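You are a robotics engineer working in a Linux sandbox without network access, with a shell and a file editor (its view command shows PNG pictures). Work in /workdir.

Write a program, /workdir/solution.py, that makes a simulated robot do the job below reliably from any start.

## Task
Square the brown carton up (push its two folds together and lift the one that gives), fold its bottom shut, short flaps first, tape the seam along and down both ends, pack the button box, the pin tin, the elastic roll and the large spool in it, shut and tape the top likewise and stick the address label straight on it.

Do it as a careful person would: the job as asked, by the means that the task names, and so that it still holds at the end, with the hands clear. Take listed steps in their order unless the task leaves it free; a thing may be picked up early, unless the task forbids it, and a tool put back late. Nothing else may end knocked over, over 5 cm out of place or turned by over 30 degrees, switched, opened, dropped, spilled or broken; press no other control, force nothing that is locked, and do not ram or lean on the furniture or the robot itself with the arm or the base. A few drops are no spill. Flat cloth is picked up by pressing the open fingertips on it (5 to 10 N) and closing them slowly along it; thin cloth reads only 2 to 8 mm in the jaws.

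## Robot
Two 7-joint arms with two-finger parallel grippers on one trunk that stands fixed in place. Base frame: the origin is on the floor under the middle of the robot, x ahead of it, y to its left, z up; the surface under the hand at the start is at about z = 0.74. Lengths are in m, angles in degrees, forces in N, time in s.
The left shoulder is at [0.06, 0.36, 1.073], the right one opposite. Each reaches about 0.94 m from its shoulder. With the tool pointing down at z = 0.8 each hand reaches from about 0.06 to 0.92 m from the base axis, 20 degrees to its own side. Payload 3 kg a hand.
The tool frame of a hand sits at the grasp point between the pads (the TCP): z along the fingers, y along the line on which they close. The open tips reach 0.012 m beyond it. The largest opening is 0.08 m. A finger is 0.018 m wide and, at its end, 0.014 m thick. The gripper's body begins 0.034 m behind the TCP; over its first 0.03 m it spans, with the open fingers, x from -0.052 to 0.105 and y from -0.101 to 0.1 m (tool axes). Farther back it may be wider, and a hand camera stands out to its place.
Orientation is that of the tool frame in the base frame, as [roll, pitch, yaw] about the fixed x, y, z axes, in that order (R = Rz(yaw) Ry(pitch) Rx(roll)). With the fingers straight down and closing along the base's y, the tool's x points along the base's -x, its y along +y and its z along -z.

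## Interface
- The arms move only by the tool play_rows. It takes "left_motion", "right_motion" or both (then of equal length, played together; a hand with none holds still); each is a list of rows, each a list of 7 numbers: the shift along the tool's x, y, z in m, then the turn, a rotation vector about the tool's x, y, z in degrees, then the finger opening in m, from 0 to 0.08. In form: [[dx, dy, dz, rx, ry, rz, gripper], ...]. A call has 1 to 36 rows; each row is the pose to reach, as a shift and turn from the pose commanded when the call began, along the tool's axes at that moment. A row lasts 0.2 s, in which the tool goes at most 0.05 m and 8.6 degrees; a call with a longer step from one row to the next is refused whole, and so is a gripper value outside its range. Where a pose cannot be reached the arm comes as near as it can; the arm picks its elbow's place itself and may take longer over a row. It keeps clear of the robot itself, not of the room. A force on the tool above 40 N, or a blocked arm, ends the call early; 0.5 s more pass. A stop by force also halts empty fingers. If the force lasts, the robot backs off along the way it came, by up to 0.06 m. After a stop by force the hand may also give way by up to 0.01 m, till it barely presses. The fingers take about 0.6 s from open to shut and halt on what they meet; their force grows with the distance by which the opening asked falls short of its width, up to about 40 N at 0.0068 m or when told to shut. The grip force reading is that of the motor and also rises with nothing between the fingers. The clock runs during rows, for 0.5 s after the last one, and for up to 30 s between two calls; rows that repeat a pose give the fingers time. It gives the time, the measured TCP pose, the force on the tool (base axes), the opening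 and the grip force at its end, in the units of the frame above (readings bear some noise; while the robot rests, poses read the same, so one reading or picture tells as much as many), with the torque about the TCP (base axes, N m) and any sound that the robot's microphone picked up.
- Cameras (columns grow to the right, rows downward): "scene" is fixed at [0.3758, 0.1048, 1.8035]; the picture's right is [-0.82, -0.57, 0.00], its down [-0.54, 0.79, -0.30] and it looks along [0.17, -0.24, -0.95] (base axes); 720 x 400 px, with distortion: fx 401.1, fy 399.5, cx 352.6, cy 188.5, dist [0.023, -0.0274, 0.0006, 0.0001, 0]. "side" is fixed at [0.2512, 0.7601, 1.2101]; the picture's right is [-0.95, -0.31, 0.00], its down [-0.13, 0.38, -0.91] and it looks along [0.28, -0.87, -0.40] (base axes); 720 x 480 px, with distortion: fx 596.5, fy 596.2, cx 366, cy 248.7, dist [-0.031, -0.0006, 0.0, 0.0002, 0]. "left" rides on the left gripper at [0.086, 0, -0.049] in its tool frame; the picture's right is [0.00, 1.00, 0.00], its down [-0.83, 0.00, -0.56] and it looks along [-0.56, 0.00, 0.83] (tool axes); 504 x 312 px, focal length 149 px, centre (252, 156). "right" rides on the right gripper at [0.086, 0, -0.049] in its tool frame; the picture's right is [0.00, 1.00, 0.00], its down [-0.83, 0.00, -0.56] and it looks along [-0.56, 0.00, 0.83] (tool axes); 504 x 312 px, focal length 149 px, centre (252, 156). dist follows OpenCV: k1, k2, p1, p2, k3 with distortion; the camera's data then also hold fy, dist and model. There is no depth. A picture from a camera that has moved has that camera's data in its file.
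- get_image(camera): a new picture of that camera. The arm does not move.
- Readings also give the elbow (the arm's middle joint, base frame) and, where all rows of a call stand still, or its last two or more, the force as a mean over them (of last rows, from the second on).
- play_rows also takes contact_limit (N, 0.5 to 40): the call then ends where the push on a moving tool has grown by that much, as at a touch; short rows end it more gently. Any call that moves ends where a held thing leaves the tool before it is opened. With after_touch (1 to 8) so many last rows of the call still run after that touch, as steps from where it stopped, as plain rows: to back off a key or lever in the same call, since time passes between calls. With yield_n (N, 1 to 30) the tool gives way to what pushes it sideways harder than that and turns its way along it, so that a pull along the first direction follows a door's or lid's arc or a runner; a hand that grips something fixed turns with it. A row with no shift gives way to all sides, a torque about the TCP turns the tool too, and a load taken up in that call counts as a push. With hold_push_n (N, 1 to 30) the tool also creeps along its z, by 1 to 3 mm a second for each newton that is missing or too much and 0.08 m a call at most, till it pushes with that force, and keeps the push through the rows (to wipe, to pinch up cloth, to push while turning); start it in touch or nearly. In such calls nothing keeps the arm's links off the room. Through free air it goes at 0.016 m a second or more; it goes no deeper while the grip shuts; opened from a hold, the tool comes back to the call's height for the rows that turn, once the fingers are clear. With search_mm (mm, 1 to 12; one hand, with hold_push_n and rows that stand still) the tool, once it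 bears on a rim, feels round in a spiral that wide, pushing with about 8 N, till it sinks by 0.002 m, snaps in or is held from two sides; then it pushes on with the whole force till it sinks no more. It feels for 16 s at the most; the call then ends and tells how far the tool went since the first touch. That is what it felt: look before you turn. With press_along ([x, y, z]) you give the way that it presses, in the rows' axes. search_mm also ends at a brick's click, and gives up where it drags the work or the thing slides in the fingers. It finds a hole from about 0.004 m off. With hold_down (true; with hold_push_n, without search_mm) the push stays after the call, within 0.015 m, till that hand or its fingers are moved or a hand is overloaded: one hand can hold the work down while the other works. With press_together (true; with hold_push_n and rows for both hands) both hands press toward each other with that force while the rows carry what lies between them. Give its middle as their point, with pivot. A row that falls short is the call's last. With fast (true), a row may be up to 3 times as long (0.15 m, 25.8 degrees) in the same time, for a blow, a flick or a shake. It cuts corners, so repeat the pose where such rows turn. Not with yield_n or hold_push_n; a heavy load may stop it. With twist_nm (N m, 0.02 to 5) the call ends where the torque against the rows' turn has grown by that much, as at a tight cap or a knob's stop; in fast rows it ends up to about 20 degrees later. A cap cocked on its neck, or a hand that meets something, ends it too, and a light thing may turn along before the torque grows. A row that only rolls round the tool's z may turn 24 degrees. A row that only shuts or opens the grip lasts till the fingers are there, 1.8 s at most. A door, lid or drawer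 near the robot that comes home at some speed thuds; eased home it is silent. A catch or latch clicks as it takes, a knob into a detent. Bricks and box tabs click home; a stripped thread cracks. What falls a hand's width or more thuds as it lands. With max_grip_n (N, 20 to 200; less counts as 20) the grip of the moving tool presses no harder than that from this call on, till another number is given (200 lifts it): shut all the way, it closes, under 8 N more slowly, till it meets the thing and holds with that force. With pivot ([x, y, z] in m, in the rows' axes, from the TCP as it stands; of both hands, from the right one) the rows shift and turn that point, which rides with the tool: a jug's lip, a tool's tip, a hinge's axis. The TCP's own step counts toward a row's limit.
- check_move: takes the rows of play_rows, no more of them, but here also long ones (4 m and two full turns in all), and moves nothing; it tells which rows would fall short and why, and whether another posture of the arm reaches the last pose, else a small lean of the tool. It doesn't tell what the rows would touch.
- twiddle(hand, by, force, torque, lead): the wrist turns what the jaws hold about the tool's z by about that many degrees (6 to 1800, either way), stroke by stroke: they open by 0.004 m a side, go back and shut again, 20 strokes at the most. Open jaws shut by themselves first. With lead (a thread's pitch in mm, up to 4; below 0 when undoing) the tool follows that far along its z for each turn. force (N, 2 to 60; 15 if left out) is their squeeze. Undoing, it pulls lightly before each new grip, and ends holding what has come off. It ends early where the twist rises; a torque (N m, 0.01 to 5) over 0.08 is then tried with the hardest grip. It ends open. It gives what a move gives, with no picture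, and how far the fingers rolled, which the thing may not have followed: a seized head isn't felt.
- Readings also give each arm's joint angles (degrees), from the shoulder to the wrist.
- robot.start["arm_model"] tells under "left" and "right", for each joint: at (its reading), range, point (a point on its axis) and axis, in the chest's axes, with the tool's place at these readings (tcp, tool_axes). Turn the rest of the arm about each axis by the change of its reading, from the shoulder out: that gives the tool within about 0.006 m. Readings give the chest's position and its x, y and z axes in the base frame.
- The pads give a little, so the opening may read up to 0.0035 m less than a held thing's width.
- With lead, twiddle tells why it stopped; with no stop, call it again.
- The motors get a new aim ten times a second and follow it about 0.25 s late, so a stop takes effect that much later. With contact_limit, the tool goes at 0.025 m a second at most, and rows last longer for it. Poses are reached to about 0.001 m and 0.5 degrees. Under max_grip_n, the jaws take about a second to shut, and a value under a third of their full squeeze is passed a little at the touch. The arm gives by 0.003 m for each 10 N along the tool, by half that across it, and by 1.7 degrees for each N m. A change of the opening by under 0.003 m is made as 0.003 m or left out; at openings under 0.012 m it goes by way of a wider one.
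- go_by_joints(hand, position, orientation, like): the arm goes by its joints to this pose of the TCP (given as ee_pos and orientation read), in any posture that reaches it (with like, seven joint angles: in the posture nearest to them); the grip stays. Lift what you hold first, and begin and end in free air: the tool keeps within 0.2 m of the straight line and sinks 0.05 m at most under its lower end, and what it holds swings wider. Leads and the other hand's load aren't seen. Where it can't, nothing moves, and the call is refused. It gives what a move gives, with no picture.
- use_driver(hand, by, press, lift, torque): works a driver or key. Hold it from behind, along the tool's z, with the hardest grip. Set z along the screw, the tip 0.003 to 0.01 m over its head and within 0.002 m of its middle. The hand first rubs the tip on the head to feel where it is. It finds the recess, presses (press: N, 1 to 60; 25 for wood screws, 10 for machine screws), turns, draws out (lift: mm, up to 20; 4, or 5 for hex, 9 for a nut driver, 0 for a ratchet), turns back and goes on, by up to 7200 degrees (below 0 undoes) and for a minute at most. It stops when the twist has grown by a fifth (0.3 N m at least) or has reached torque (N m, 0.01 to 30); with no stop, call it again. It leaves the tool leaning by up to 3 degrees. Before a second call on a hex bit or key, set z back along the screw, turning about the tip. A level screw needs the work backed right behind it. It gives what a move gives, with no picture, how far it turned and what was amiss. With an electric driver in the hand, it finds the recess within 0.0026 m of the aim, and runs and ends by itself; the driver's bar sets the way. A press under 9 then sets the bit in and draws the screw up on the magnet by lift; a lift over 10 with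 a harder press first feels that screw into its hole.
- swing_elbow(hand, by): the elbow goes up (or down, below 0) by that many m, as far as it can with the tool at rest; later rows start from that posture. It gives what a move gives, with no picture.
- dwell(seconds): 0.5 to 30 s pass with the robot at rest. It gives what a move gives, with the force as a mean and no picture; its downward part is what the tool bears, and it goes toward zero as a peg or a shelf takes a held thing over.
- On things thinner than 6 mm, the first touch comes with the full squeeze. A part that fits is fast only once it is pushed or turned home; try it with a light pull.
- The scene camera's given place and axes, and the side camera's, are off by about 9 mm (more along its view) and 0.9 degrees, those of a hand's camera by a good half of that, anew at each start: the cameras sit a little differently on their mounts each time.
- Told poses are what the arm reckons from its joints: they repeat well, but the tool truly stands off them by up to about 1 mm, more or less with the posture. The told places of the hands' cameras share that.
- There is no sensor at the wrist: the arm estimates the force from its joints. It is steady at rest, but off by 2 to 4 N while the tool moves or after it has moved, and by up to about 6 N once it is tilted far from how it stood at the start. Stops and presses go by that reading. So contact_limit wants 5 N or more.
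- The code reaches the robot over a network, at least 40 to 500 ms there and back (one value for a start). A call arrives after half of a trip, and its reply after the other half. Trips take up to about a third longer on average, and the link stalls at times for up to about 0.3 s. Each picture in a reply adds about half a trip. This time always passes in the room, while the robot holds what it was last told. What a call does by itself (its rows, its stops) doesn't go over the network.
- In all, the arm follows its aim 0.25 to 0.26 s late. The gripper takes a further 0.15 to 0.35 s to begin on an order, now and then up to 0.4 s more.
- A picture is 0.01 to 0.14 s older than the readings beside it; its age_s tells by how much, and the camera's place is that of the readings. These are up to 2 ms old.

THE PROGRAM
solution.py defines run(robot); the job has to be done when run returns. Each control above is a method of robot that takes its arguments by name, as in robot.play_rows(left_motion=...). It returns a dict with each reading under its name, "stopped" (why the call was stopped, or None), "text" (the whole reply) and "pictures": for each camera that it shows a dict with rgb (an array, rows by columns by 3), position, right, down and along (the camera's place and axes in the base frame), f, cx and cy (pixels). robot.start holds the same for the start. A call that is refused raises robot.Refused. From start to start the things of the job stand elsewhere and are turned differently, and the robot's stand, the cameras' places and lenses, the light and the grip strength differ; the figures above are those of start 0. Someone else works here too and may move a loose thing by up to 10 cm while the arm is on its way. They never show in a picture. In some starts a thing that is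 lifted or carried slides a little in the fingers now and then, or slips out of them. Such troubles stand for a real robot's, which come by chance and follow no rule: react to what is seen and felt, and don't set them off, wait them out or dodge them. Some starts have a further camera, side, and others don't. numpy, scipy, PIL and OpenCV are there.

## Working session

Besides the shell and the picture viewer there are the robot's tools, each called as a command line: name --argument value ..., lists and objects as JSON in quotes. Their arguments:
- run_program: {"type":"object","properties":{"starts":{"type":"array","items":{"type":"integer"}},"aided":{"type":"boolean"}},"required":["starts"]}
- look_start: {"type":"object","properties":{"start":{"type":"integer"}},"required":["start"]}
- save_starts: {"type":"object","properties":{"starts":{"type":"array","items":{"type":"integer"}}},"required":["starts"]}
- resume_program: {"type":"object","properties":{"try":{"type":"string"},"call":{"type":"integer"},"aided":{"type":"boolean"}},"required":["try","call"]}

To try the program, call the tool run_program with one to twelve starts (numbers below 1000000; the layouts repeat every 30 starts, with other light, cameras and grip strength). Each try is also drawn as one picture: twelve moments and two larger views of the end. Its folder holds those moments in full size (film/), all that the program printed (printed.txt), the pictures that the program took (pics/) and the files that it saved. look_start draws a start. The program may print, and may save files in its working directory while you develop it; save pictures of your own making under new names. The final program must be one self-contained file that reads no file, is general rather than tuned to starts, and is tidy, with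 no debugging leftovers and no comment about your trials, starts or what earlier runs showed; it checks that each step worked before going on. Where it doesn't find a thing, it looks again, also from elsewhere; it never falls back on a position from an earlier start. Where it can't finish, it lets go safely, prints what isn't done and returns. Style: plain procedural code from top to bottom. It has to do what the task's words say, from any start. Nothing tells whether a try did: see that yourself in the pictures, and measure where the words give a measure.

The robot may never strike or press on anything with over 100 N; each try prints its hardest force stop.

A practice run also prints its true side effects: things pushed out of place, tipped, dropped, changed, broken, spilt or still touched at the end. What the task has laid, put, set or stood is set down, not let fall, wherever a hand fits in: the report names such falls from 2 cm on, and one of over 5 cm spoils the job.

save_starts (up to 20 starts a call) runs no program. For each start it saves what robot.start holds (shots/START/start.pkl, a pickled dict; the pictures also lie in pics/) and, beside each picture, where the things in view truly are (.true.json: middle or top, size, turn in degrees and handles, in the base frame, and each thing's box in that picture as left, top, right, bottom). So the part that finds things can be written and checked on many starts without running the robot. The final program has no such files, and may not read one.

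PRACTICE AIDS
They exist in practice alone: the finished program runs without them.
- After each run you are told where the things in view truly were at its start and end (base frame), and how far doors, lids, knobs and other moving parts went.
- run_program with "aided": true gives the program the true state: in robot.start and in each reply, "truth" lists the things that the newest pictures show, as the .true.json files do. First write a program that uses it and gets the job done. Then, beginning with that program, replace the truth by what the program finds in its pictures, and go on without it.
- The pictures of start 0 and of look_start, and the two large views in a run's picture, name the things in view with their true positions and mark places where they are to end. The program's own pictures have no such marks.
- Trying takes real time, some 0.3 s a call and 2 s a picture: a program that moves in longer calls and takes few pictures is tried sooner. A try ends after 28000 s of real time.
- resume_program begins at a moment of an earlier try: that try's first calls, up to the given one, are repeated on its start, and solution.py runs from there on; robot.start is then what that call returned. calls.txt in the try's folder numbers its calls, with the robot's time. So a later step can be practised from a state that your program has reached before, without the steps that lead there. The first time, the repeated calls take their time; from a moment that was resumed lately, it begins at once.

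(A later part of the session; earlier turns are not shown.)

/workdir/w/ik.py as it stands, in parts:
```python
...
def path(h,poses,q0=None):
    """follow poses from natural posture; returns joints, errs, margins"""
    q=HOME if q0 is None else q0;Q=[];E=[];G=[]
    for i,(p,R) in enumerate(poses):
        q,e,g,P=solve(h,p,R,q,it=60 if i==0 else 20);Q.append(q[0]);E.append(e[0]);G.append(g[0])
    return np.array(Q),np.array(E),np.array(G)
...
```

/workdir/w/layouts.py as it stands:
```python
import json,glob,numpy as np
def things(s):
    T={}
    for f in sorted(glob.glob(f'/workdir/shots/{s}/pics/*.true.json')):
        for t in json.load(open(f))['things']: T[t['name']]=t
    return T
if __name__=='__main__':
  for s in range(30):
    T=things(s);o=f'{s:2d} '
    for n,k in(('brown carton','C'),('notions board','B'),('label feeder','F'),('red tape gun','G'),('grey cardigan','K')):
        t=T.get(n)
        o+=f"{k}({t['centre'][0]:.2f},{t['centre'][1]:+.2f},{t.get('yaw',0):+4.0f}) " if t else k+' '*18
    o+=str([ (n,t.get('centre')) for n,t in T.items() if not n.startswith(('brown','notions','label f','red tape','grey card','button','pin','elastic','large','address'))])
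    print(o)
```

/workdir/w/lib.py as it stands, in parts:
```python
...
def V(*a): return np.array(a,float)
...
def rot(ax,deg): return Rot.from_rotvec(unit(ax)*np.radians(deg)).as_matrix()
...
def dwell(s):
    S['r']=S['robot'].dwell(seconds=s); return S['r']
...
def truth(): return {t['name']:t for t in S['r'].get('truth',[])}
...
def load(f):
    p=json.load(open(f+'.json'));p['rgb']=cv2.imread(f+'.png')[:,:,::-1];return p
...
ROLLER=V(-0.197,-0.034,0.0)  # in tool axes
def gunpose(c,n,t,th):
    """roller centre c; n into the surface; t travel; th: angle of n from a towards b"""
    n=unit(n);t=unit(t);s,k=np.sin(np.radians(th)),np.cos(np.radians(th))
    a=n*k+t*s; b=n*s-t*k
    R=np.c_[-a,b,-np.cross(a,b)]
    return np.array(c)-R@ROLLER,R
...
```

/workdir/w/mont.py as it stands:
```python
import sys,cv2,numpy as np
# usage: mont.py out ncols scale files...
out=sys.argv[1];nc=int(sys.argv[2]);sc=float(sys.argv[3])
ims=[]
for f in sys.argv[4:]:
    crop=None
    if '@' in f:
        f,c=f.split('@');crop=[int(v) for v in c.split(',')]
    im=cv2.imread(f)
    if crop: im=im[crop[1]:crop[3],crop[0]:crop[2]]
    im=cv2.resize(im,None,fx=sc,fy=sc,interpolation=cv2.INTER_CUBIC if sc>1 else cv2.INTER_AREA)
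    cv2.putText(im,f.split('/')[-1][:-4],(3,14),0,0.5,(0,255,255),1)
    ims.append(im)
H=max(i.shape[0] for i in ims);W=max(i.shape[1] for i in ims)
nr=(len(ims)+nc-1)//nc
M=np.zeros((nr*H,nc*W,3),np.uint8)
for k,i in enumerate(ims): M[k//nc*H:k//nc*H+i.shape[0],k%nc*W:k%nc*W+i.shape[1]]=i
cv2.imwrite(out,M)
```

View /tmp/m.png

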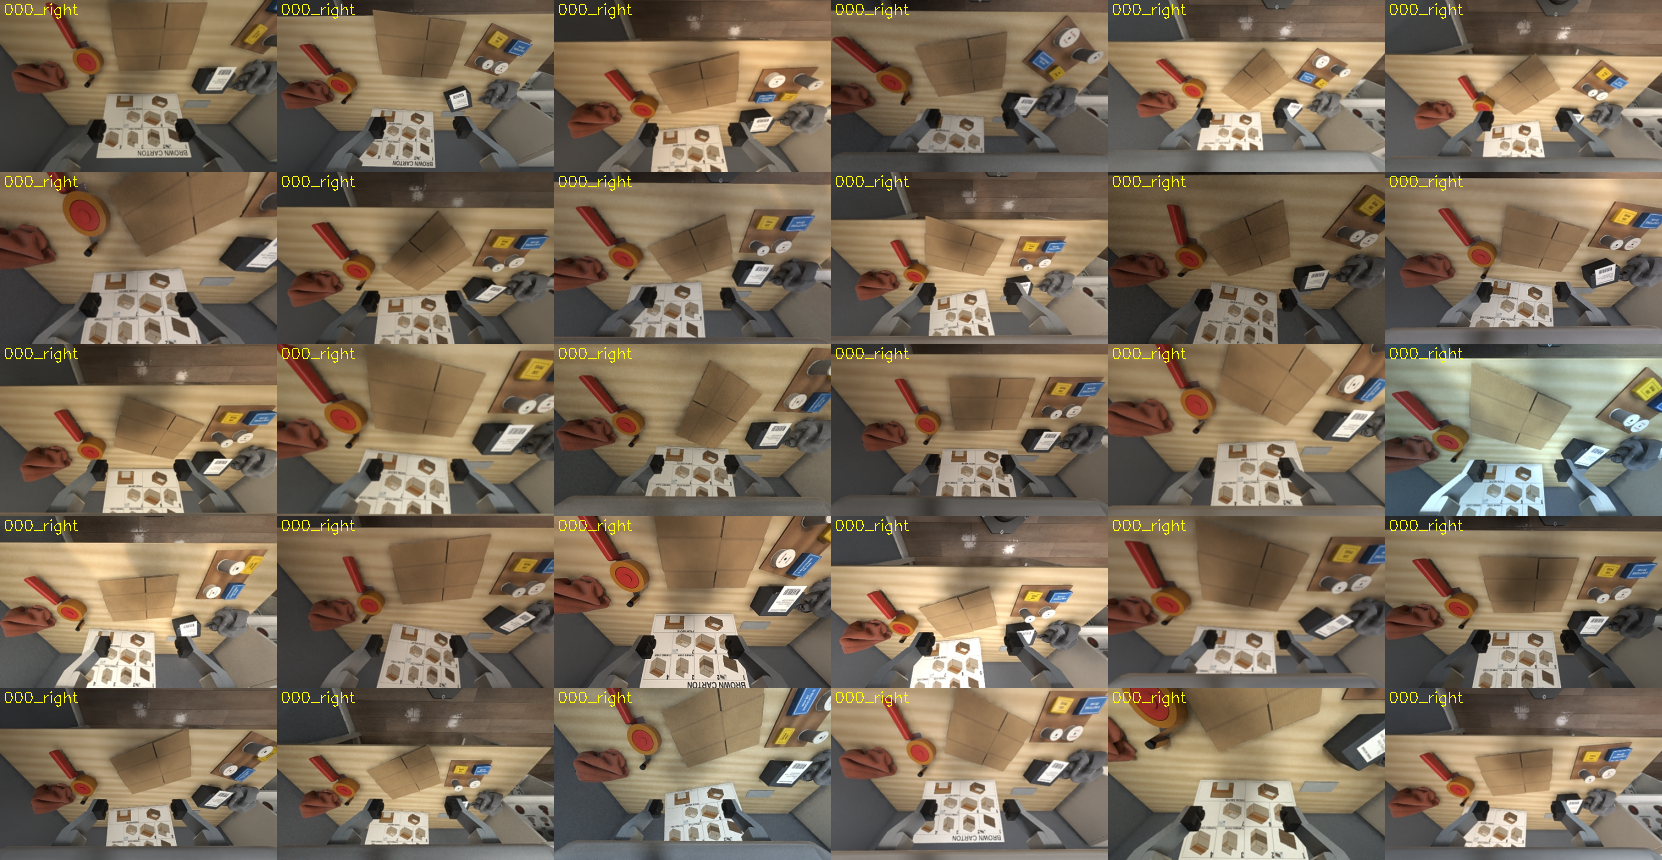

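```bash
cd /workdir; cat > /tmp/a.py <<'E'
import sys;sys.path.insert(0,'/workdir/w')
from lib import *
from layouts import things
for s in range(30):
    d=pickle.load(open(f'shots/{s}/start.pkl','rb'));o=f'{s:2d} '
    for h in('left','right'):
        p=d['pictures'][h];R=Rot.from_euler('xyz',d[h+'_orientation'],degrees=True).as_matrix();t=V(*d[h+'_ee_pos'])
        o+=f"{R.T@(V(*p['position'])-t)} tilt {np.degrees(np.arcsin((R.T@V(*p['along']))[0])):.0f} f{p['f']:.0f} {p['rgb'].shape[:2]} {'dist' in p} | "
    print(o,np.round(d['left_ee_pos'],2),np.round(d['right_ee_pos'],2),np.round(d['left_orientation'][2]),np.round(d['right_orientation'][2]),d['chest position'])
print(d.keys())
E
python3 /tmp/a.py
```

```text
 0 [ 0.0847  0.0008 -0.0482] tilt -34 f149 (312, 504) False | [ 0.0856  0.0003 -0.0495] tilt -34 f149 (312, 504) False |  [0.57 0.31 0.98] [ 0.62 -0.29  1.09] 180.0 -180.0 [0.0001, -0.0, 1.0732]
 1 [ 0.0869 -0.0004 -0.0478] tilt -34 f149 (312, 504) False | [ 0.0865 -0.0002 -0.0492] tilt -34 f149 (312, 504) False |  [0.57 0.27 1.01] [ 0.62 -0.22  1.08] 180.0 -180.0 [0.0, 0.0001, 1.0729]
 2 [ 0.0874  0.0001 -0.0478] tilt -34 f149 (312, 504) False | [ 0.0862 -0.     -0.0492] tilt -34 f149 (312, 504) False |  [0.5  0.27 1.01] [ 0.55 -0.22  1.  ] -180.0 -180.0 [-0.0001, 0.0, 1.0731]
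 3 [ 0.0863  0.0011 -0.0483] tilt -34 f149 (312, 504) False | [ 0.0863  0.0004 -0.0493] tilt -34 f149 (312, 504) False |  [0.56 0.31 0.98] [ 0.52 -0.09  1.02] 180.0 180.0 [-0.0, 0.0001, 1.073]
 4 [ 0.0851 -0.0011 -0.048 ] tilt -34 f149 (312, 504) False | [ 0.0855  0.     -0.0494] tilt -34 f149 (312, 504) False |  [0.62 0.22 1.02] [ 0.48 -0.31  1.08] -180.0 -180.0 [-0.0001, -0.0003, 1.073]
 5 [ 0.087   0.0007 -0.0481] tilt -34 f149 (312, 504) False | [ 0.0862 -0.0001 -0.0494] tilt -34 f149 (312, 504) False |  [0.64 0.15 1.08] [ 0.44 -0.31  1.05] 180.0 180.0 [-0.0001, -0.0001, 1.0731]
 6 [ 0.0843  0.0004 -0.0481] tilt -34 f149 (312, 504) False | [ 0.0857  0.0001 -0.0494] tilt -34 f149 (312, 504) False |  [0.53 0.17 1.05] [ 0.57 -0.38  1.  ] -180.0 -180.0 [0.0, -0.0001, 1.073]
 7 [ 0.0852 -0.0013 -0.0483] tilt -34 f149 (312, 504) False | [ 0.0857 -0.0003 -0.0495] tilt -34 f149 (312, 504) False |  [0.51 0.12 1.  ] [ 0.57 -0.37  0.99] 180.0 180.0 [0.0, -0.0001, 1.0731]
 8 [ 0.0844 -0.0003 -0.0482] tilt -34 f149 (312, 504) False | [ 0.0854  0.0001 -0.0495] tilt -34 f149 (312, 504) False |  [0.53 0.09 1.  ] [ 0.48 -0.27  1.02] 180.0 -180.0 [0.0002, -0.0001, 1.0731]
 9 [ 0.0868  0.0009 -0.0481] tilt -34 f149 (312, 504) False | [ 0.0863  0.0004 -0.0493] tilt -34 f149 (312, 504) False |  [0.53 0.15 1.09] [ 0.51 -0.28  1.05] -180.0 -180.0 [0.0, 0.0001, 1.0731]
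10 [ 0.0848 -0.0001 -0.0482] tilt -34 f149 (312, 504) False | [ 0.0856  0.0001 -0.0491] tilt -34 f149 (312, 504) False |  [0.54 0.32 1.02] [ 0.49 -0.2   1.02] -180.0 -180.0 [0.0001, -0.0002, 1.073]
11 [ 0.0864  0.0012 -0.0484] tilt -34 f149 (312, 504) False | [ 0.086   0.0004 -0.0494] tilt -34 f149 (312, 504) False |  [0.53 0.21 1.07] [ 0.54 -0.25  1.02] -180.0 -180.0 [-0.0, 0.0, 1.073]
12 [ 0.087   0.0002 -0.0485] tilt -34 f149 (312, 504) False | [ 0.0864  0.0002 -0.0493] tilt -34 f149 (312, 504) False |  [0.48 0.23 1.02] [ 0.55 -0.29  0.99] 180.0 -180.0 [-0.0002, -0.0002, 1.073]
13 [ 0.0852  0.0005 -0.0482] tilt -34 f149 (312, 504) False | [ 0.0859  0.0005 -0.0494] tilt -34 f149 (312, 504) False |  [0.58 0.26 1.02] [ 0.54 -0.17  0.98] -180.0 -180.0 [-0.0, -0.0, 1.073]
14 [ 0.0867  0.0001 -0.0486] tilt -34 f149 (312, 504) False | [ 0.0866  0.0002 -0.0493] tilt -34 f149 (312, 504) False |  [0.48 0.07 1.03] [ 0.58 -0.36  1.03] -180.0 -180.0 [0.0001, 0.0, 1.0731]
15 [ 0.085  -0.0016 -0.048 ] tilt -34 f149 (312, 504) False | [ 0.0856 -0.     -0.0494] tilt -34 f149 (312, 504) False |  [0.6  0.17 0.99] [ 0.59 -0.3   1.06] -180.0 -180.0 [-0.0001, 0.0, 1.0731]
16 [ 0.0869  0.0009 -0.0483] tilt -34 f149 (312, 504) False | [ 0.0862  0.0002 -0.0495] tilt -34 f149 (312, 504) False |  [0.56 0.38 1.03] [ 0.66 -0.22  1.03] -180.0 -180.0 [0.0, 0.0002, 1.0732]
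17 [ 0.0845 -0.0006 -0.048 ] tilt -34 f149 (312, 504) False | [ 0.0858 -0.0001 -0.0491] tilt -34 f149 (312, 504) False |  [0.61 0.25 1.01] [ 0.51 -0.24  0.99] 180.0 180.0 [0.0, -0.0002, 1.073]
18 [ 0.0853  0.0011 -0.0484] tilt -34 f149 (312, 504) False | [ 0.0855  0.0003 -0.0492] tilt -34 f149 (312, 504) False |  [0.5  0.32 1.  ] [ 0.54 -0.13  1.04] 180.0 -180.0 [-0.0001, -0.0001, 1.073]
19 [ 0.0855 -0.001  -0.0481] tilt -34 f149 (312, 504) False | [ 0.0861 -0.0003 -0.0492] tilt -34 f149 (312, 504) False |  [0.63 0.29 1.03] [ 0.63 -0.29  1.04] 180.0 -180.0 [0.0, -0.0001, 1.0732]
20 [ 0.0866  0.0011 -0.0482] tilt -34 f149 (312, 504) False | [ 0.0864  0.0003 -0.0492] tilt -34 f149 (312, 504) False |  [0.6  0.25 1.01] [ 0.54 -0.28  1.03] 180.0 180.0 [0.0002, 0.0002, 1.073]
21 [ 0.0851 -0.0007 -0.0481] tilt -34 f149 (312, 504) False | [ 0.0858 -0.0002 -0.0492] tilt -34 f149 (312, 504) False |  [0.64 0.11 1.03] [ 0.41 -0.31  1.01] -180.0 -180.0 [-0.0002, -0.0001, 1.0731]
22 [ 0.085  -0.0004 -0.0483] tilt -34 f149 (312, 504) False | [ 0.0857 -0.0003 -0.0492] tilt -34 f149 (312, 504) False |  [0.48 0.06 0.99] [ 0.52 -0.34  0.98] -180.0 -180.0 [-0.0, -0.0001, 1.0729]
23 [ 0.0843 -0.0003 -0.0477] tilt -34 f149 (312, 504) False | [ 0.0855  0.0003 -0.0492] tilt -34 f149 (312, 504) False |  [0.57 0.12 1.05] [ 0.46 -0.29  1.01] -180.0 180.0 [0.0, 0.0002, 1.073]
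24 [ 0.0865  0.0016 -0.0478] tilt -34 f149 (312, 504) False | [ 0.0862  0.0005 -0.0495] tilt -34 f149 (312, 504) False |  [0.5  0.19 1.03] [ 0.54 -0.33  1.03] 180.0 180.0 [0.0, 0.0003, 1.073]
25 [ 0.0855 -0.0015 -0.0482] tilt -34 f149 (312, 504) False | [ 0.0859 -0.0002 -0.0493] tilt -34 f149 (312, 504) False |  [0.63 0.13 1.09] [ 0.48 -0.28  1.05] 180.0 -180.0 [-0.0, 0.0002, 1.0732]
26 [ 0.0853 -0.0011 -0.0482] tilt -34 f149 (312, 504) False | [ 0.0858 -0.0002 -0.0493] tilt -34 f149 (312, 504) False |  [0.51 0.25 1.07] [ 0.63 -0.29  1.05] 180.0 -180.0 [-0.0001, 0.0001, 1.073]
27 [ 0.0845  0.0001 -0.0483] tilt -34 f149 (312, 504) False | [ 0.0856  0.     -0.0496] tilt -34 f149 (312, 504) False |  [0.52 0.13 1.05] [ 0.62 -0.33  1.09] -180.0 -180.0 [-0.0002, 0.0, 1.073]
28 [ 0.0871 -0.0003 -0.0479] tilt -34 f149 (312, 504) False | [ 0.0864  0.0003 -0.0494] tilt -34 f149 (312, 504) False |  [0.59 0.22 1.  ] [ 0.64 -0.21  1.01] -180.0 -180.0 [0.0, -0.0001, 1.073]
29 [ 0.0865 -0.0012 -0.0482] tilt -34 f149 (312, 504) False | [ 0.0861 -0.0003 -0.0493] tilt -34 f149 (312, 504) False |  [0.55 0.22 1.  ] [ 0.47 -0.2   1.03] 180.0 -180.0 [-0.0001, 0.0001, 1.073]
dict_keys(['stopped', 'text', 'time', 'left_ee_pos', 'left_orientation', 'left_force', 'left_ft_torque', 'left_width', 'left_finger_force', 'left_joint angles', 'left_elbow', 'right_ee_pos', 'right_orientation', 'right_force', 'right_ft_torque', 'right_width', 'right_finger_force', 'right_joint angles', 'right_elbow', 'chest position', 'chest axes', 'pictures', 'arm_model'])
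```

```bash
cd /workdir; cat > /tmp/a.py <<'E'
import sys;sys.path.insert(0,'/workdir/w')
from lib import *
import lib,ik
lib.ROLLER[0]=-0.18
def tp(c,u,ts):
    P=[];far=c+0.1135*u;near=c-0.11*u
    P.append(gunpose(far+0.02*u-0.045*Z,-u,Z,ts))
    P.append(gunpose(far+0.01*Z,-u,Z,ts))
    for s,th in((0.08,0),(0.02,-10),(-0.04,-30),(-0.07,-50),(-0.1,-70)): P.append(gunpose(c+s*u+0.01*Z,-Z,-u,th))
    P.append(gunpose(near,u,-Z,5));P.append(gunpose(near-0.05*Z,u,-Z,5));P.append(gunpose(near-0.05*Z,u,-Z,55))
    return P
for top in(0.914,0.848):
 for cy in(-0.28,-0.18,-0.08):
  for az in(0,-15,-30,-45):
    o=f'top {top} cy {cy} az {az}: '
    for cx in(0.45,0.5,0.55,0.6,0.65,0.7):
        Q,E,G=ik.path('right',tp(V(cx,cy,top),rot(Z,az)@X,-75),[5,21,-8,103,89,97,46])
        o+=f' {cx}:'+('  XX' if E.max()>0.002 else '%4.0f'%G.min())+'(%3.0f,%3.0f)'%(Q[:,3].min(),Q[:,3].max())
    print(o)
E
python3 /tmp/a.py; python3 w/mont.py /tmp/m.png 4 0.8 runs/042_start0/l1.png runs/042_start0/l2.png runs/042_start0/l3_35.png runs/042_start0/l3_60.png runs/044_start0/a0.png runs/044_start0/a30.png runs/045_start0/a1.png runs/045_start0/b0.png runs/006_start6/l0.png runs/006_start6/l1.png runs/006_start6/l2.png runs/006_start6/r0.png
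```

```text
top 0.914 cy -0.28 az 0:  0.45:  XX(106,174) 0.5:  XX( 94,174) 0.55:   2( 80,172) 0.6:   9( 61,165) 0.65:  XX(  6, 11) 0.7:  XX(  6, 11)
top 0.914 cy -0.28 az -15:  0.45:  XX(116,174) 0.5:  XX(106,174) 0.55:  XX( 94,174) 0.6:  XX( 81,174) 0.65:   5( 63,169) 0.7:  XX( 29,161)
top 0.914 cy -0.28 az -30:  0.45:  XX(127,174) 0.5:  XX(118,174) 0.55:  XX(108,174) 0.6:  XX( 97,174) 0.65:   3( 83,171) 0.7:  11( 67,163)
top 0.914 cy -0.28 az -45:  0.45:  XX(139,174) 0.5:  XX(130,174) 0.55:  XX(121,174) 0.6:  XX(111,170) 0.65:  XX(100,163) 0.7:   4( 87,155)
top 0.914 cy -0.18 az 0:  0.45:  XX(109,174) 0.5:  XX( 97,174) 0.55:  XX( 84,174) 0.6:   4( 66,170) 0.65:  12( 31,162) 0.7:  XX(  6, 11)
top 0.914 cy -0.18 az -15:  0.45:  XX(121,174) 0.5:  XX(110,174) 0.55:  XX( 99,174) 0.6:  XX( 86,174) 0.65:   6( 69,168) 0.7:  14( 41,160)
top 0.914 cy -0.18 az -30:  0.45:  XX(133,174) 0.5:  XX(123,174) 0.55:  XX(113,174) 0.6:   4(101,170) 0.65:  11( 88,163) 0.7:  17( 73,156)
top 0.914 cy -0.18 az -45:  0.45:  XX(145,174) 0.5:  XX(136,174) 0.55:  XX(126,167) 0.6:  XX(116,160) 0.65:  XX(104,152) 0.7:  XX( 92,145)
top 0.914 cy -0.08 az 0:  0.45:  XX(108,174) 0.5:  XX( 96,174) 0.55:  XX( 83,174) 0.6:   5( 65,169) 0.65:  13( 25,161) 0.7:  XX(  6, 11)
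top 0.914 cy -0.08 az -15:  0.45:  XX(121,174) 0.5:  XX(110,174) 0.55:   1( 99,173) 0.6:   7( 85,167) 0.65:  14( 69,160) 0.7:  21( 41,153)
top 0.914 cy -0.08 az -30:  0.45:  XX(133,174) 0.5:  XX(124,168) 0.55:  XX(113,163) 0.6:  XX(102,157) 0.65:  XX( 89,151) 0.7:   5( 73,145)
top 0.914 cy -0.08 az -45:  0.45:  XX(146,166) 0.5:  XX(136,160) 0.55:  XX(126,153) 0.6:  XX(116,147) 0.65:  XX(104,139) 0.7:  XX( 91,132)
top 0.848 cy -0.28 az 0:  0.45:  XX(104,174) 0.5:   0( 92,174) 0.55:   7( 78,167) 0.6:  14( 58,160) 0.65:  XX(  6, 14) 0.7:  XX(  6, 12)
top 0.848 cy -0.28 az -15:  0.45:  XX(115,174) 0.5:  XX(104,174) 0.55:  XX( 92,174) 0.6:   3( 78,171) 0.65:  11( 60,163) 0.7:  XX(  6, 23)
top 0.848 cy -0.28 az -30:  0.45:  XX(126,174) 0.5:  XX(116,174) 0.55:  XX(106,174) 0.6:  XX( 95,174) 0.65:   7( 81,167) 0.7:  16( 64,158)
top 0.848 cy -0.28 az -45:  0.45:  XX(137,174) 0.5:  XX(129,174) 0.55:  XX(119,174) 0.6:  XX(109,169) 0.65:   3( 98,161) 0.7:   8( 85,153)
top 0.848 cy -0.18 az 0:  0.45:  XX(107,174) 0.5:  XX( 96,174) 0.55:   1( 82,173) 0.6:   9( 64,165) 0.65:  XX( 30,157) 0.7:  XX(  6, 12)
top 0.848 cy -0.18 az -15:  0.45:  XX(119,174) 0.5:  XX(109,174) 0.55:  XX( 97,174) 0.6:   3( 84,171) 0.65:  11( 66,163) 0.7:  19( 32,155)
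top 0.848 cy -0.18 az -30:  0.45:  XX(131,174) 0.5:  XX(121,174) 0.55:  XX(111,174) 0.6:   6(100,168) 0.65:  13( 87,161) 0.7:  20( 71,153)
top 0.848 cy -0.18 az -45:  0.45:  XX(143,174) 0.5:  XX(134,173) 0.55:  XX(124,166) 0.6:  XX(114,159) 0.65:  XX(103,151) 0.7:  XX( 90,144)
top 0.848 cy -0.08 az 0:  0.45:  XX(106,174) 0.5:  XX( 94,174) 0.55:   3( 81,171) 0.6:  11( 62,163) 0.65:  XX( 28,156) 0.7:  XX(  6, 12)
top 0.848 cy -0.08 az -15:  0.45:  XX(119,174) 0.5:  XX(109,174) 0.55:   4( 97,170) 0.6:  10( 83,164) 0.65:  18( 66,156) 0.7:  21( 33,149)
top 0.848 cy -0.08 az -30:  0.45:  XX(132,173) 0.5:  XX(122,168) 0.55:  XX(112,162) 0.6:  XX(100,156) 0.65:   3( 87,149) 0.7:   9( 71,142)
top 0.848 cy -0.08 az -45:  0.45:  XX(144,167) 0.5:  XX(135,160) 0.55:  XX(125,153) 0.6:  XX(114,146) 0.65:  XX(103,139) 0.7:  XX( 90,131)
```

View /tmp/m.png

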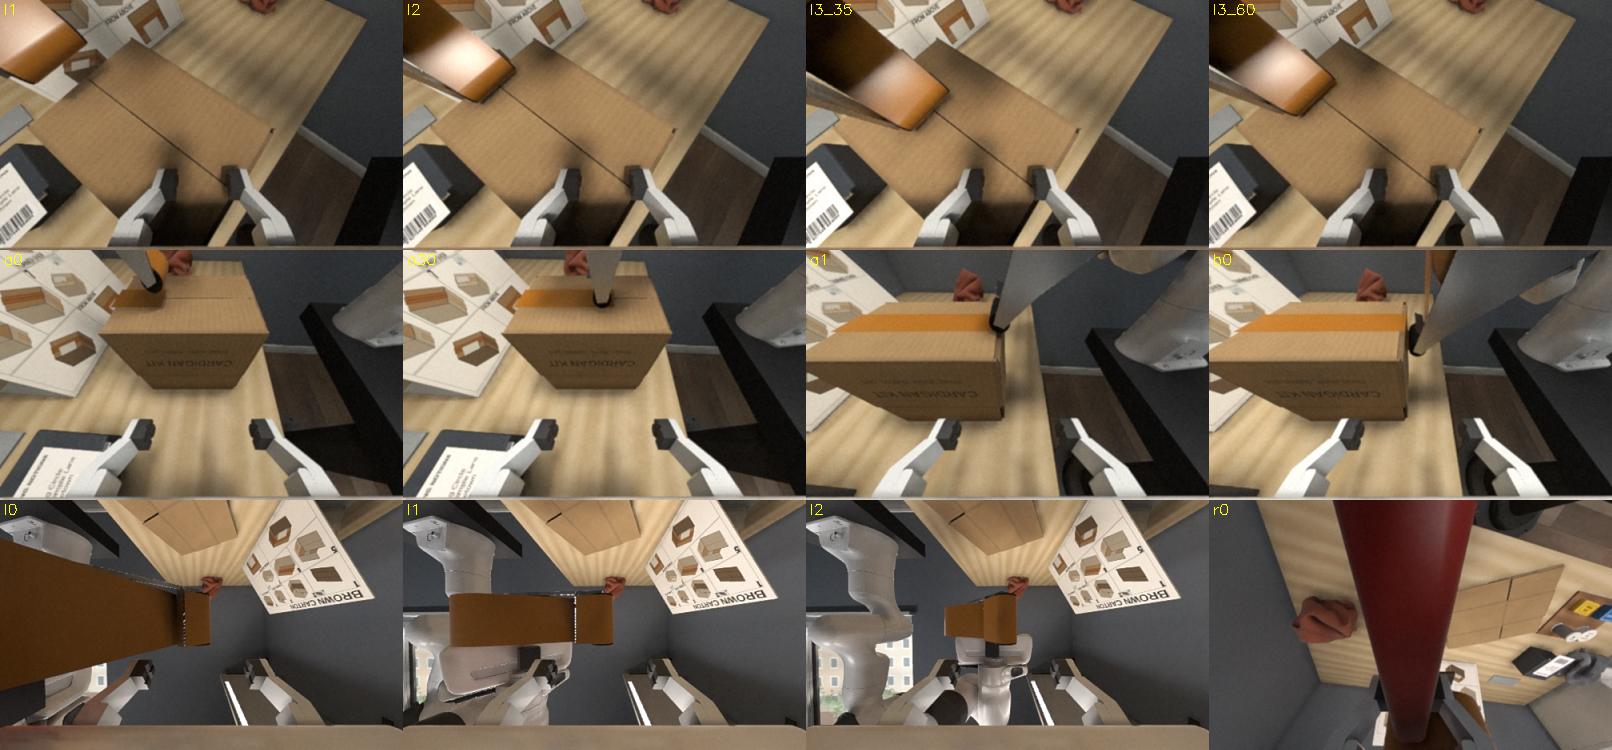

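```bash
cd /workdir; mkdir -p src; cat > src/10_base.py <<'E'
"""Set up a flat carton, tape its bottom, pack four notions in it, tape its top and label it."""
import cv2
import numpy as np
from scipy.optimize import least_squares
from scipy.spatial.transform import Rotation

X, Y, Z = np.eye(3)
HANDS = ("left", "right")
SIDE = {"left": 1, "right": -1}

TABLE = 0.74
TIP = 0.012                      # the fingertips reach this far beyond the TCP
HALF_LONG, HALF_SHORT = 0.102, 0.072   # from the carton's middle to the mid-planes of its walls
WALL, FLAP, CARD = 0.101, 0.07, 0.0035

# The robot, its last reply, the poses and openings last commanded, and what has been found so far.
S = {}


class Trouble(Exception):
    """A step did not work."""


# ---------------------------------------------------------------- geometry

def vec(*values):
    return np.array(values, float)


def unit(v):
    return np.asarray(v, float) / np.linalg.norm(v)


def rot(axis, degrees):
    return Rotation.from_rotvec(unit(axis) * np.radians(degrees)).as_matrix()


def heading(yaw):
    return vec(np.cos(np.radians(yaw)), np.sin(np.radians(yaw)), 0)


def wrap(angle, period=360):
    return (angle + period / 2) % period - period / 2


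def at(p, z):
    return vec(p[0], p[1], z)


def frame(z, x):
    z = unit(z)
    x = unit(x - z * (x @ z))
    return np.c_[x, np.cross(z, x), z]


def aim(yaw, slope):
    """The tool pointing towards yaw, slope degrees below the horizon, its camera on top."""
    return rot(Z, yaw) @ rot(Y, slope) @ frame(X, Z)


def down(yaw=0):
    """The tool pointing straight down, its camera looking towards yaw."""
    return rot(Z, yaw) @ frame(-Z, -X)


def angle_between(A, B):
    return np.degrees(Rotation.from_matrix(A.T @ B).magnitude())


def blend(a, b, share):
    turn = Rotation.from_matrix(a[1].T @ b[1]).as_rotvec()
    return a[0] + (b[0] - a[0]) * share, a[1] @ Rotation.from_rotvec(turn * share).as_matrix()


def fingertips(R, opening):
    """The outer corners of the two fingertips, from the TCP."""
    return np.array([[x, y * (opening / 2 + 0.014), TIP] for x in (0.009, -0.009) for y in (1, -1)]) @ R.T


def lowest_point(R, opening):
    corners = fingertips(R, opening)
    return corners[corners[:, 2] < corners[:, 2].min() + 1e-4].mean(0)


# ---------------------------------------------------------------- moving

def measured(hand):
    reply = S["reply"]
    return (np.array(reply[hand + "_ee_pos"]),
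            Rotation.from_euler("xyz", reply[hand + "_orientation"], degrees=True).as_matrix())


def force(hand):
    return np.array(S["reply"][hand + "_force"])


def width(hand):
    return S["reply"][hand + "_width"]


def place_of(hand):
    return S["pose"][hand][0]


def turn_of(hand):
    return S["pose"][hand][1]


def take_reply(reply):
    S["reply"] = reply
    S["heard"] += " ".join(line for line in reply["text"].split("\n") if line.startswith("heard"))


def plan_rows(paths, step, turn):
    """Cuts the hands' lists of waypoints (position, orientation[, opening]) into rows of equal number."""
    now = {hand: S["pose"][hand] for hand in paths}
    opening = dict(S["opening"])
    rows = {hand: [] for hand in paths}
    for i in range(max(len(path) for path in paths.values())):
        goal, count = {}, 1
        for hand, path in paths.items():
            p, R, *grip = path[min(i, len(path) - 1)]
            goal[hand] = (now[hand][0] if p is None else p, now[hand][1] if R is None else R)
            opening[hand] = grip[0] if grip else opening[hand]
            count = max(count, np.linalg.norm(goal[hand][0] - now[hand][0]) / step,
                        angle_between(goal[hand][1], now[hand][1]) / turn)
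        count = int(np.ceil(count - 1e-6))
        for hand in paths:
            rows[hand] += [blend(now[hand], goal[hand], k / count) + (opening[hand],) for k in range(1, count + 1)]
        now = goal
    return rows


def move(left=None, right=None, step=0.045, turn=8.0, hold=0, may_stop=False, **options):
    """Takes the hands through their waypoints together. Tells whether it was stopped, where it may be."""
    paths = {hand: path if isinstance(path, list) else [path]
             for hand, path in zip(HANDS, (left, right)) if path is not None}
    rows = {hand: r + r[-1:] * hold for hand, r in plan_rows(paths, step, turn).items()}
    total, first = len(next(iter(rows.values()))), 0
    while first < total:
        end = first + 1
        while end < min(total, first + 36) and all(angle_between(turn_of(h), rows[h][end][1]) < 170 for h in rows):
            end += 1
        motions = {}
        for hand in rows:
            p0, R0 = S["pose"][hand]
            motions[hand + "_motion"] = [
                np.r_[R0.T @ (p - p0), np.degrees(Rotation.from_matrix(R0.T @ R).as_rotvec()), grip].tolist()
                for p, R, grip in rows[hand][first:end]]
        take_reply(S["robot"].play_rows(**motions, **options))
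        stopped = S["reply"]["stopped"]
        for hand in rows:
            p, R, S["opening"][hand] = rows[hand][end - 1]
            S["pose"][hand] = measured(hand) if stopped else (p, R)
        if stopped and not may_stop:
            raise Trouble(stopped)
        if stopped:
            return True
        first = end
    return False


def go(hand, p=None, R=None, opening=None, **options):
    return move(**{hand: (p, R) if opening is None else (p, R, opening)}, **options)


def shift(hand, by, **options):
    return go(hand, place_of(hand) + by, **options)


def both(poses, **options):
    """Moves through a list of {hand: waypoint}."""
    return move(**{hand: [pose[hand] for pose in poses] for hand in HANDS}, **options)


def touch(hand, by, limit=6, step=0.003):
    """Moves until something is felt."""
    if not shift(hand, by, step=step, contact_limit=limit, may_stop=True):
        raise Trouble(f"the {hand} hand felt nothing where it should have")


def wait(seconds):
    take_reply(S["robot"].dwell(seconds=seconds))


def begin(robot):
    S.update(robot=robot, reply=robot.start, heard="")
    S["pose"] = {hand: measured(hand) for hand in HANDS}
    S["opening"] = {hand: 0.08 for hand in HANDS}
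E
cat > w/dev.py <<'E'
"""dev harness: builds the program from src/, logs, saves pictures and state"""
import glob,os,pickle,sys,types,time,numpy as np,cv2
np.set_printoptions(precision=4,suppress=True,linewidth=220)
def source(): return '\n\n'.join(open(f).read().rstrip('\n')+'\n' for f in sorted(glob.glob('/workdir/src/*.py')))
def build(src=None):
    m=types.ModuleType('m');exec(compile(src or source(),'main','exec'),m.__dict__);return m
class Spy:
    def __init__(s,robot,m,verbose=True):
        s.r=robot;s.m=m;s.start=robot.start;s.Refused=robot.Refused;s.n=0;s.truth={};s.tag='';s.verbose=verbose;s.k=0;s.note(robot.start)
    def note(s,r):
        s.now={t['name']:t for t in r.get('truth',[])};s.truth.update(s.now)
    def __getattr__(s,name):
        f=getattr(s.r,name)
        def g(**kw):
            r=f(**kw);s.n+=1;s.note(r)
            fr=sys._getframe(1);names=[]
            while fr and len(names)<6:
                if fr.f_code.co_filename in('main',) or fr.f_code.co_filename.endswith('solution.py'): names.append((fr.f_code.co_name,fr.f_lineno))
                fr=fr.f_back
            names=[n for n in names if n[0] not in('move','go','shift','both','touch','wait','look','g','<listcomp>')]
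            where='%s:%d'%names[0] if names else ''
            if name=='get_image':
                c=kw['camera'];p=dict(r['pictures'][c]);s.k+=1;fn='p%03d_%s_%s'%(s.n,c[0],s.tag or names[0][0])
                cv2.imwrite(fn+'.png',p.pop('rgb')[:,:,::-1]);pickle.dump(dict(pic=p,truth=dict(s.truth),now=list(s.now),hand=c,fix=s.m.S.get('fix'),opening=s.m.S['opening'].get(c)),open(fn+'.pkl','wb'))
            elif 'time' in r and s.verbose:
                hs=[h for h in('left','right') if h+'_motion' in kw or kw.get('hand')==h]
                o=f"#{s.n} t={r['time']:.0f} {where} "
                for h in hs: o+=f"{h[0].upper()}{np.round(r[h+'_ee_pos'],3)} F{np.round(r[h+'_force']).astype(int)} w{r[h+'_width']*1000:.1f} j{np.round(r[h+'_joint angles']).astype(int)} e{r[h+'_elbow'][2]:.2f} "
                ex=[l for l in r['text'].split('\n') if not l.startswith(('stops so far','time','left_','right_','chest','left joints','right joints'))]
                o=' '.join(o.split())
                print(o,('!! '+' | '.join(ex)[:300]) if ex else '')
            return r
        return g
def show(spy,tag=''):
    o=[]
    for n,t in spy.now.items():
        if n=='brown carton': o.insert(0,f"C{t['centre']} yaw {t['yaw']} tilt {t['tilt']}")
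        elif n=='brown carton inside': o.append(f"in{t['top']}")
        elif 'now' in t: o.append({'wall':'W','bottom':'B','top':'T'}[n.split()[3]]+n.split()[2][0]+f"={t['now']:.0f}")
    print('TRUTH',tag,' '.join(o[:1]+sorted(o[1:])))
def checkpoint(spy,name):
    S=spy.m.S;t=S['reply']['time']
    pickle.dump({k:v for k,v in S.items() if k not in('robot',)}|{'_truth':spy.truth,'_n':spy.n},open(f'cp_{name}.pkl','wb'))
    print(f'=== checkpoint {name} at call {spy.n} t={t:.1f}')
def restore(spy,path):
    d=pickle.load(open(path,'rb'));T=d.pop('_truth');T.update(spy.now);spy.truth=T;spy.n=d.pop('_n');spy.m.S.update(d);spy.m.S['robot']=spy
    if 'left_ee_pos' in spy.start:
        e=max(np.linalg.norm(np.array(spy.start[h+'_ee_pos'])-d['reply'][h+'_ee_pos']) for h in('left','right'))
        if e>0.003: raise SystemExit(f'checkpoint mismatch {e}')
def loadpic(f):
    f=f[:-4] if f[-4]=='.' else f
    d=pickle.load(open(f+'.pkl','rb'));p=d['pic'];p['rgb']=np.ascontiguousarray(cv2.imread(f+'.png')[:,:,::-1]);return d
E
cat > solution.py <<'E'
import sys;sys.path.insert(0,'/workdir/w')
import dev
m=dev.build();globals().update({k:v for k,v in m.__dict__.items() if k[:2]!='__'})
def run(robot):
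    spy=dev.Spy(robot,m);begin(spy)
    def shot(tag,*hs):
        spy.tag=tag
        for h in hs: spy.get_image(camera=h)
    move(left=(vec(0.42,0.15,1.10),down(0)),right=(vec(0.42,-0.28,1.10),down(0)))
    shot('wide','left','right')
    T=spy.truth;t=T['brown carton'];c=vec(*t['centre'])+0.07*heading(t['yaw'])
    move(left=(vec(0.5,0.25,1.05),down(0)),right=(at(c,1.0)-0.07*X,down(0)));shot('near','left','right')
    g=T.get('red tape gun')
    move(left=(vec(0.5,0.2,1.05),down(-40)),right=(at(c,1.02)-0.13*Y,down(80)));shot('turned','left','right')
    gp=vec(*g['centre']) if g else vec(0.6,-0.5,0)
    move(left=(at(c,1.02)+0.14*Y-0.03*X,down(-80)),right=(at(gp,0.93)-0.05*X-0.02*Y,down(12)));shot('gun','left','right')
    b=vec(*T['notions board']['centre'])
    go('left',at(b,0.95)-0.03*X,down(0));shot('board','left')
    f=vec(*T['address label']['centre'])
    go('left',at(f,0.93)-0.09*X,aim(0,100));shot('label','left')
    print({k:(v.get('centre'),v.get('yaw')) for k,v in spy.truth.items() if 'flap' not in k and 'wall' not in k})
E
```

```text
(no output)
```

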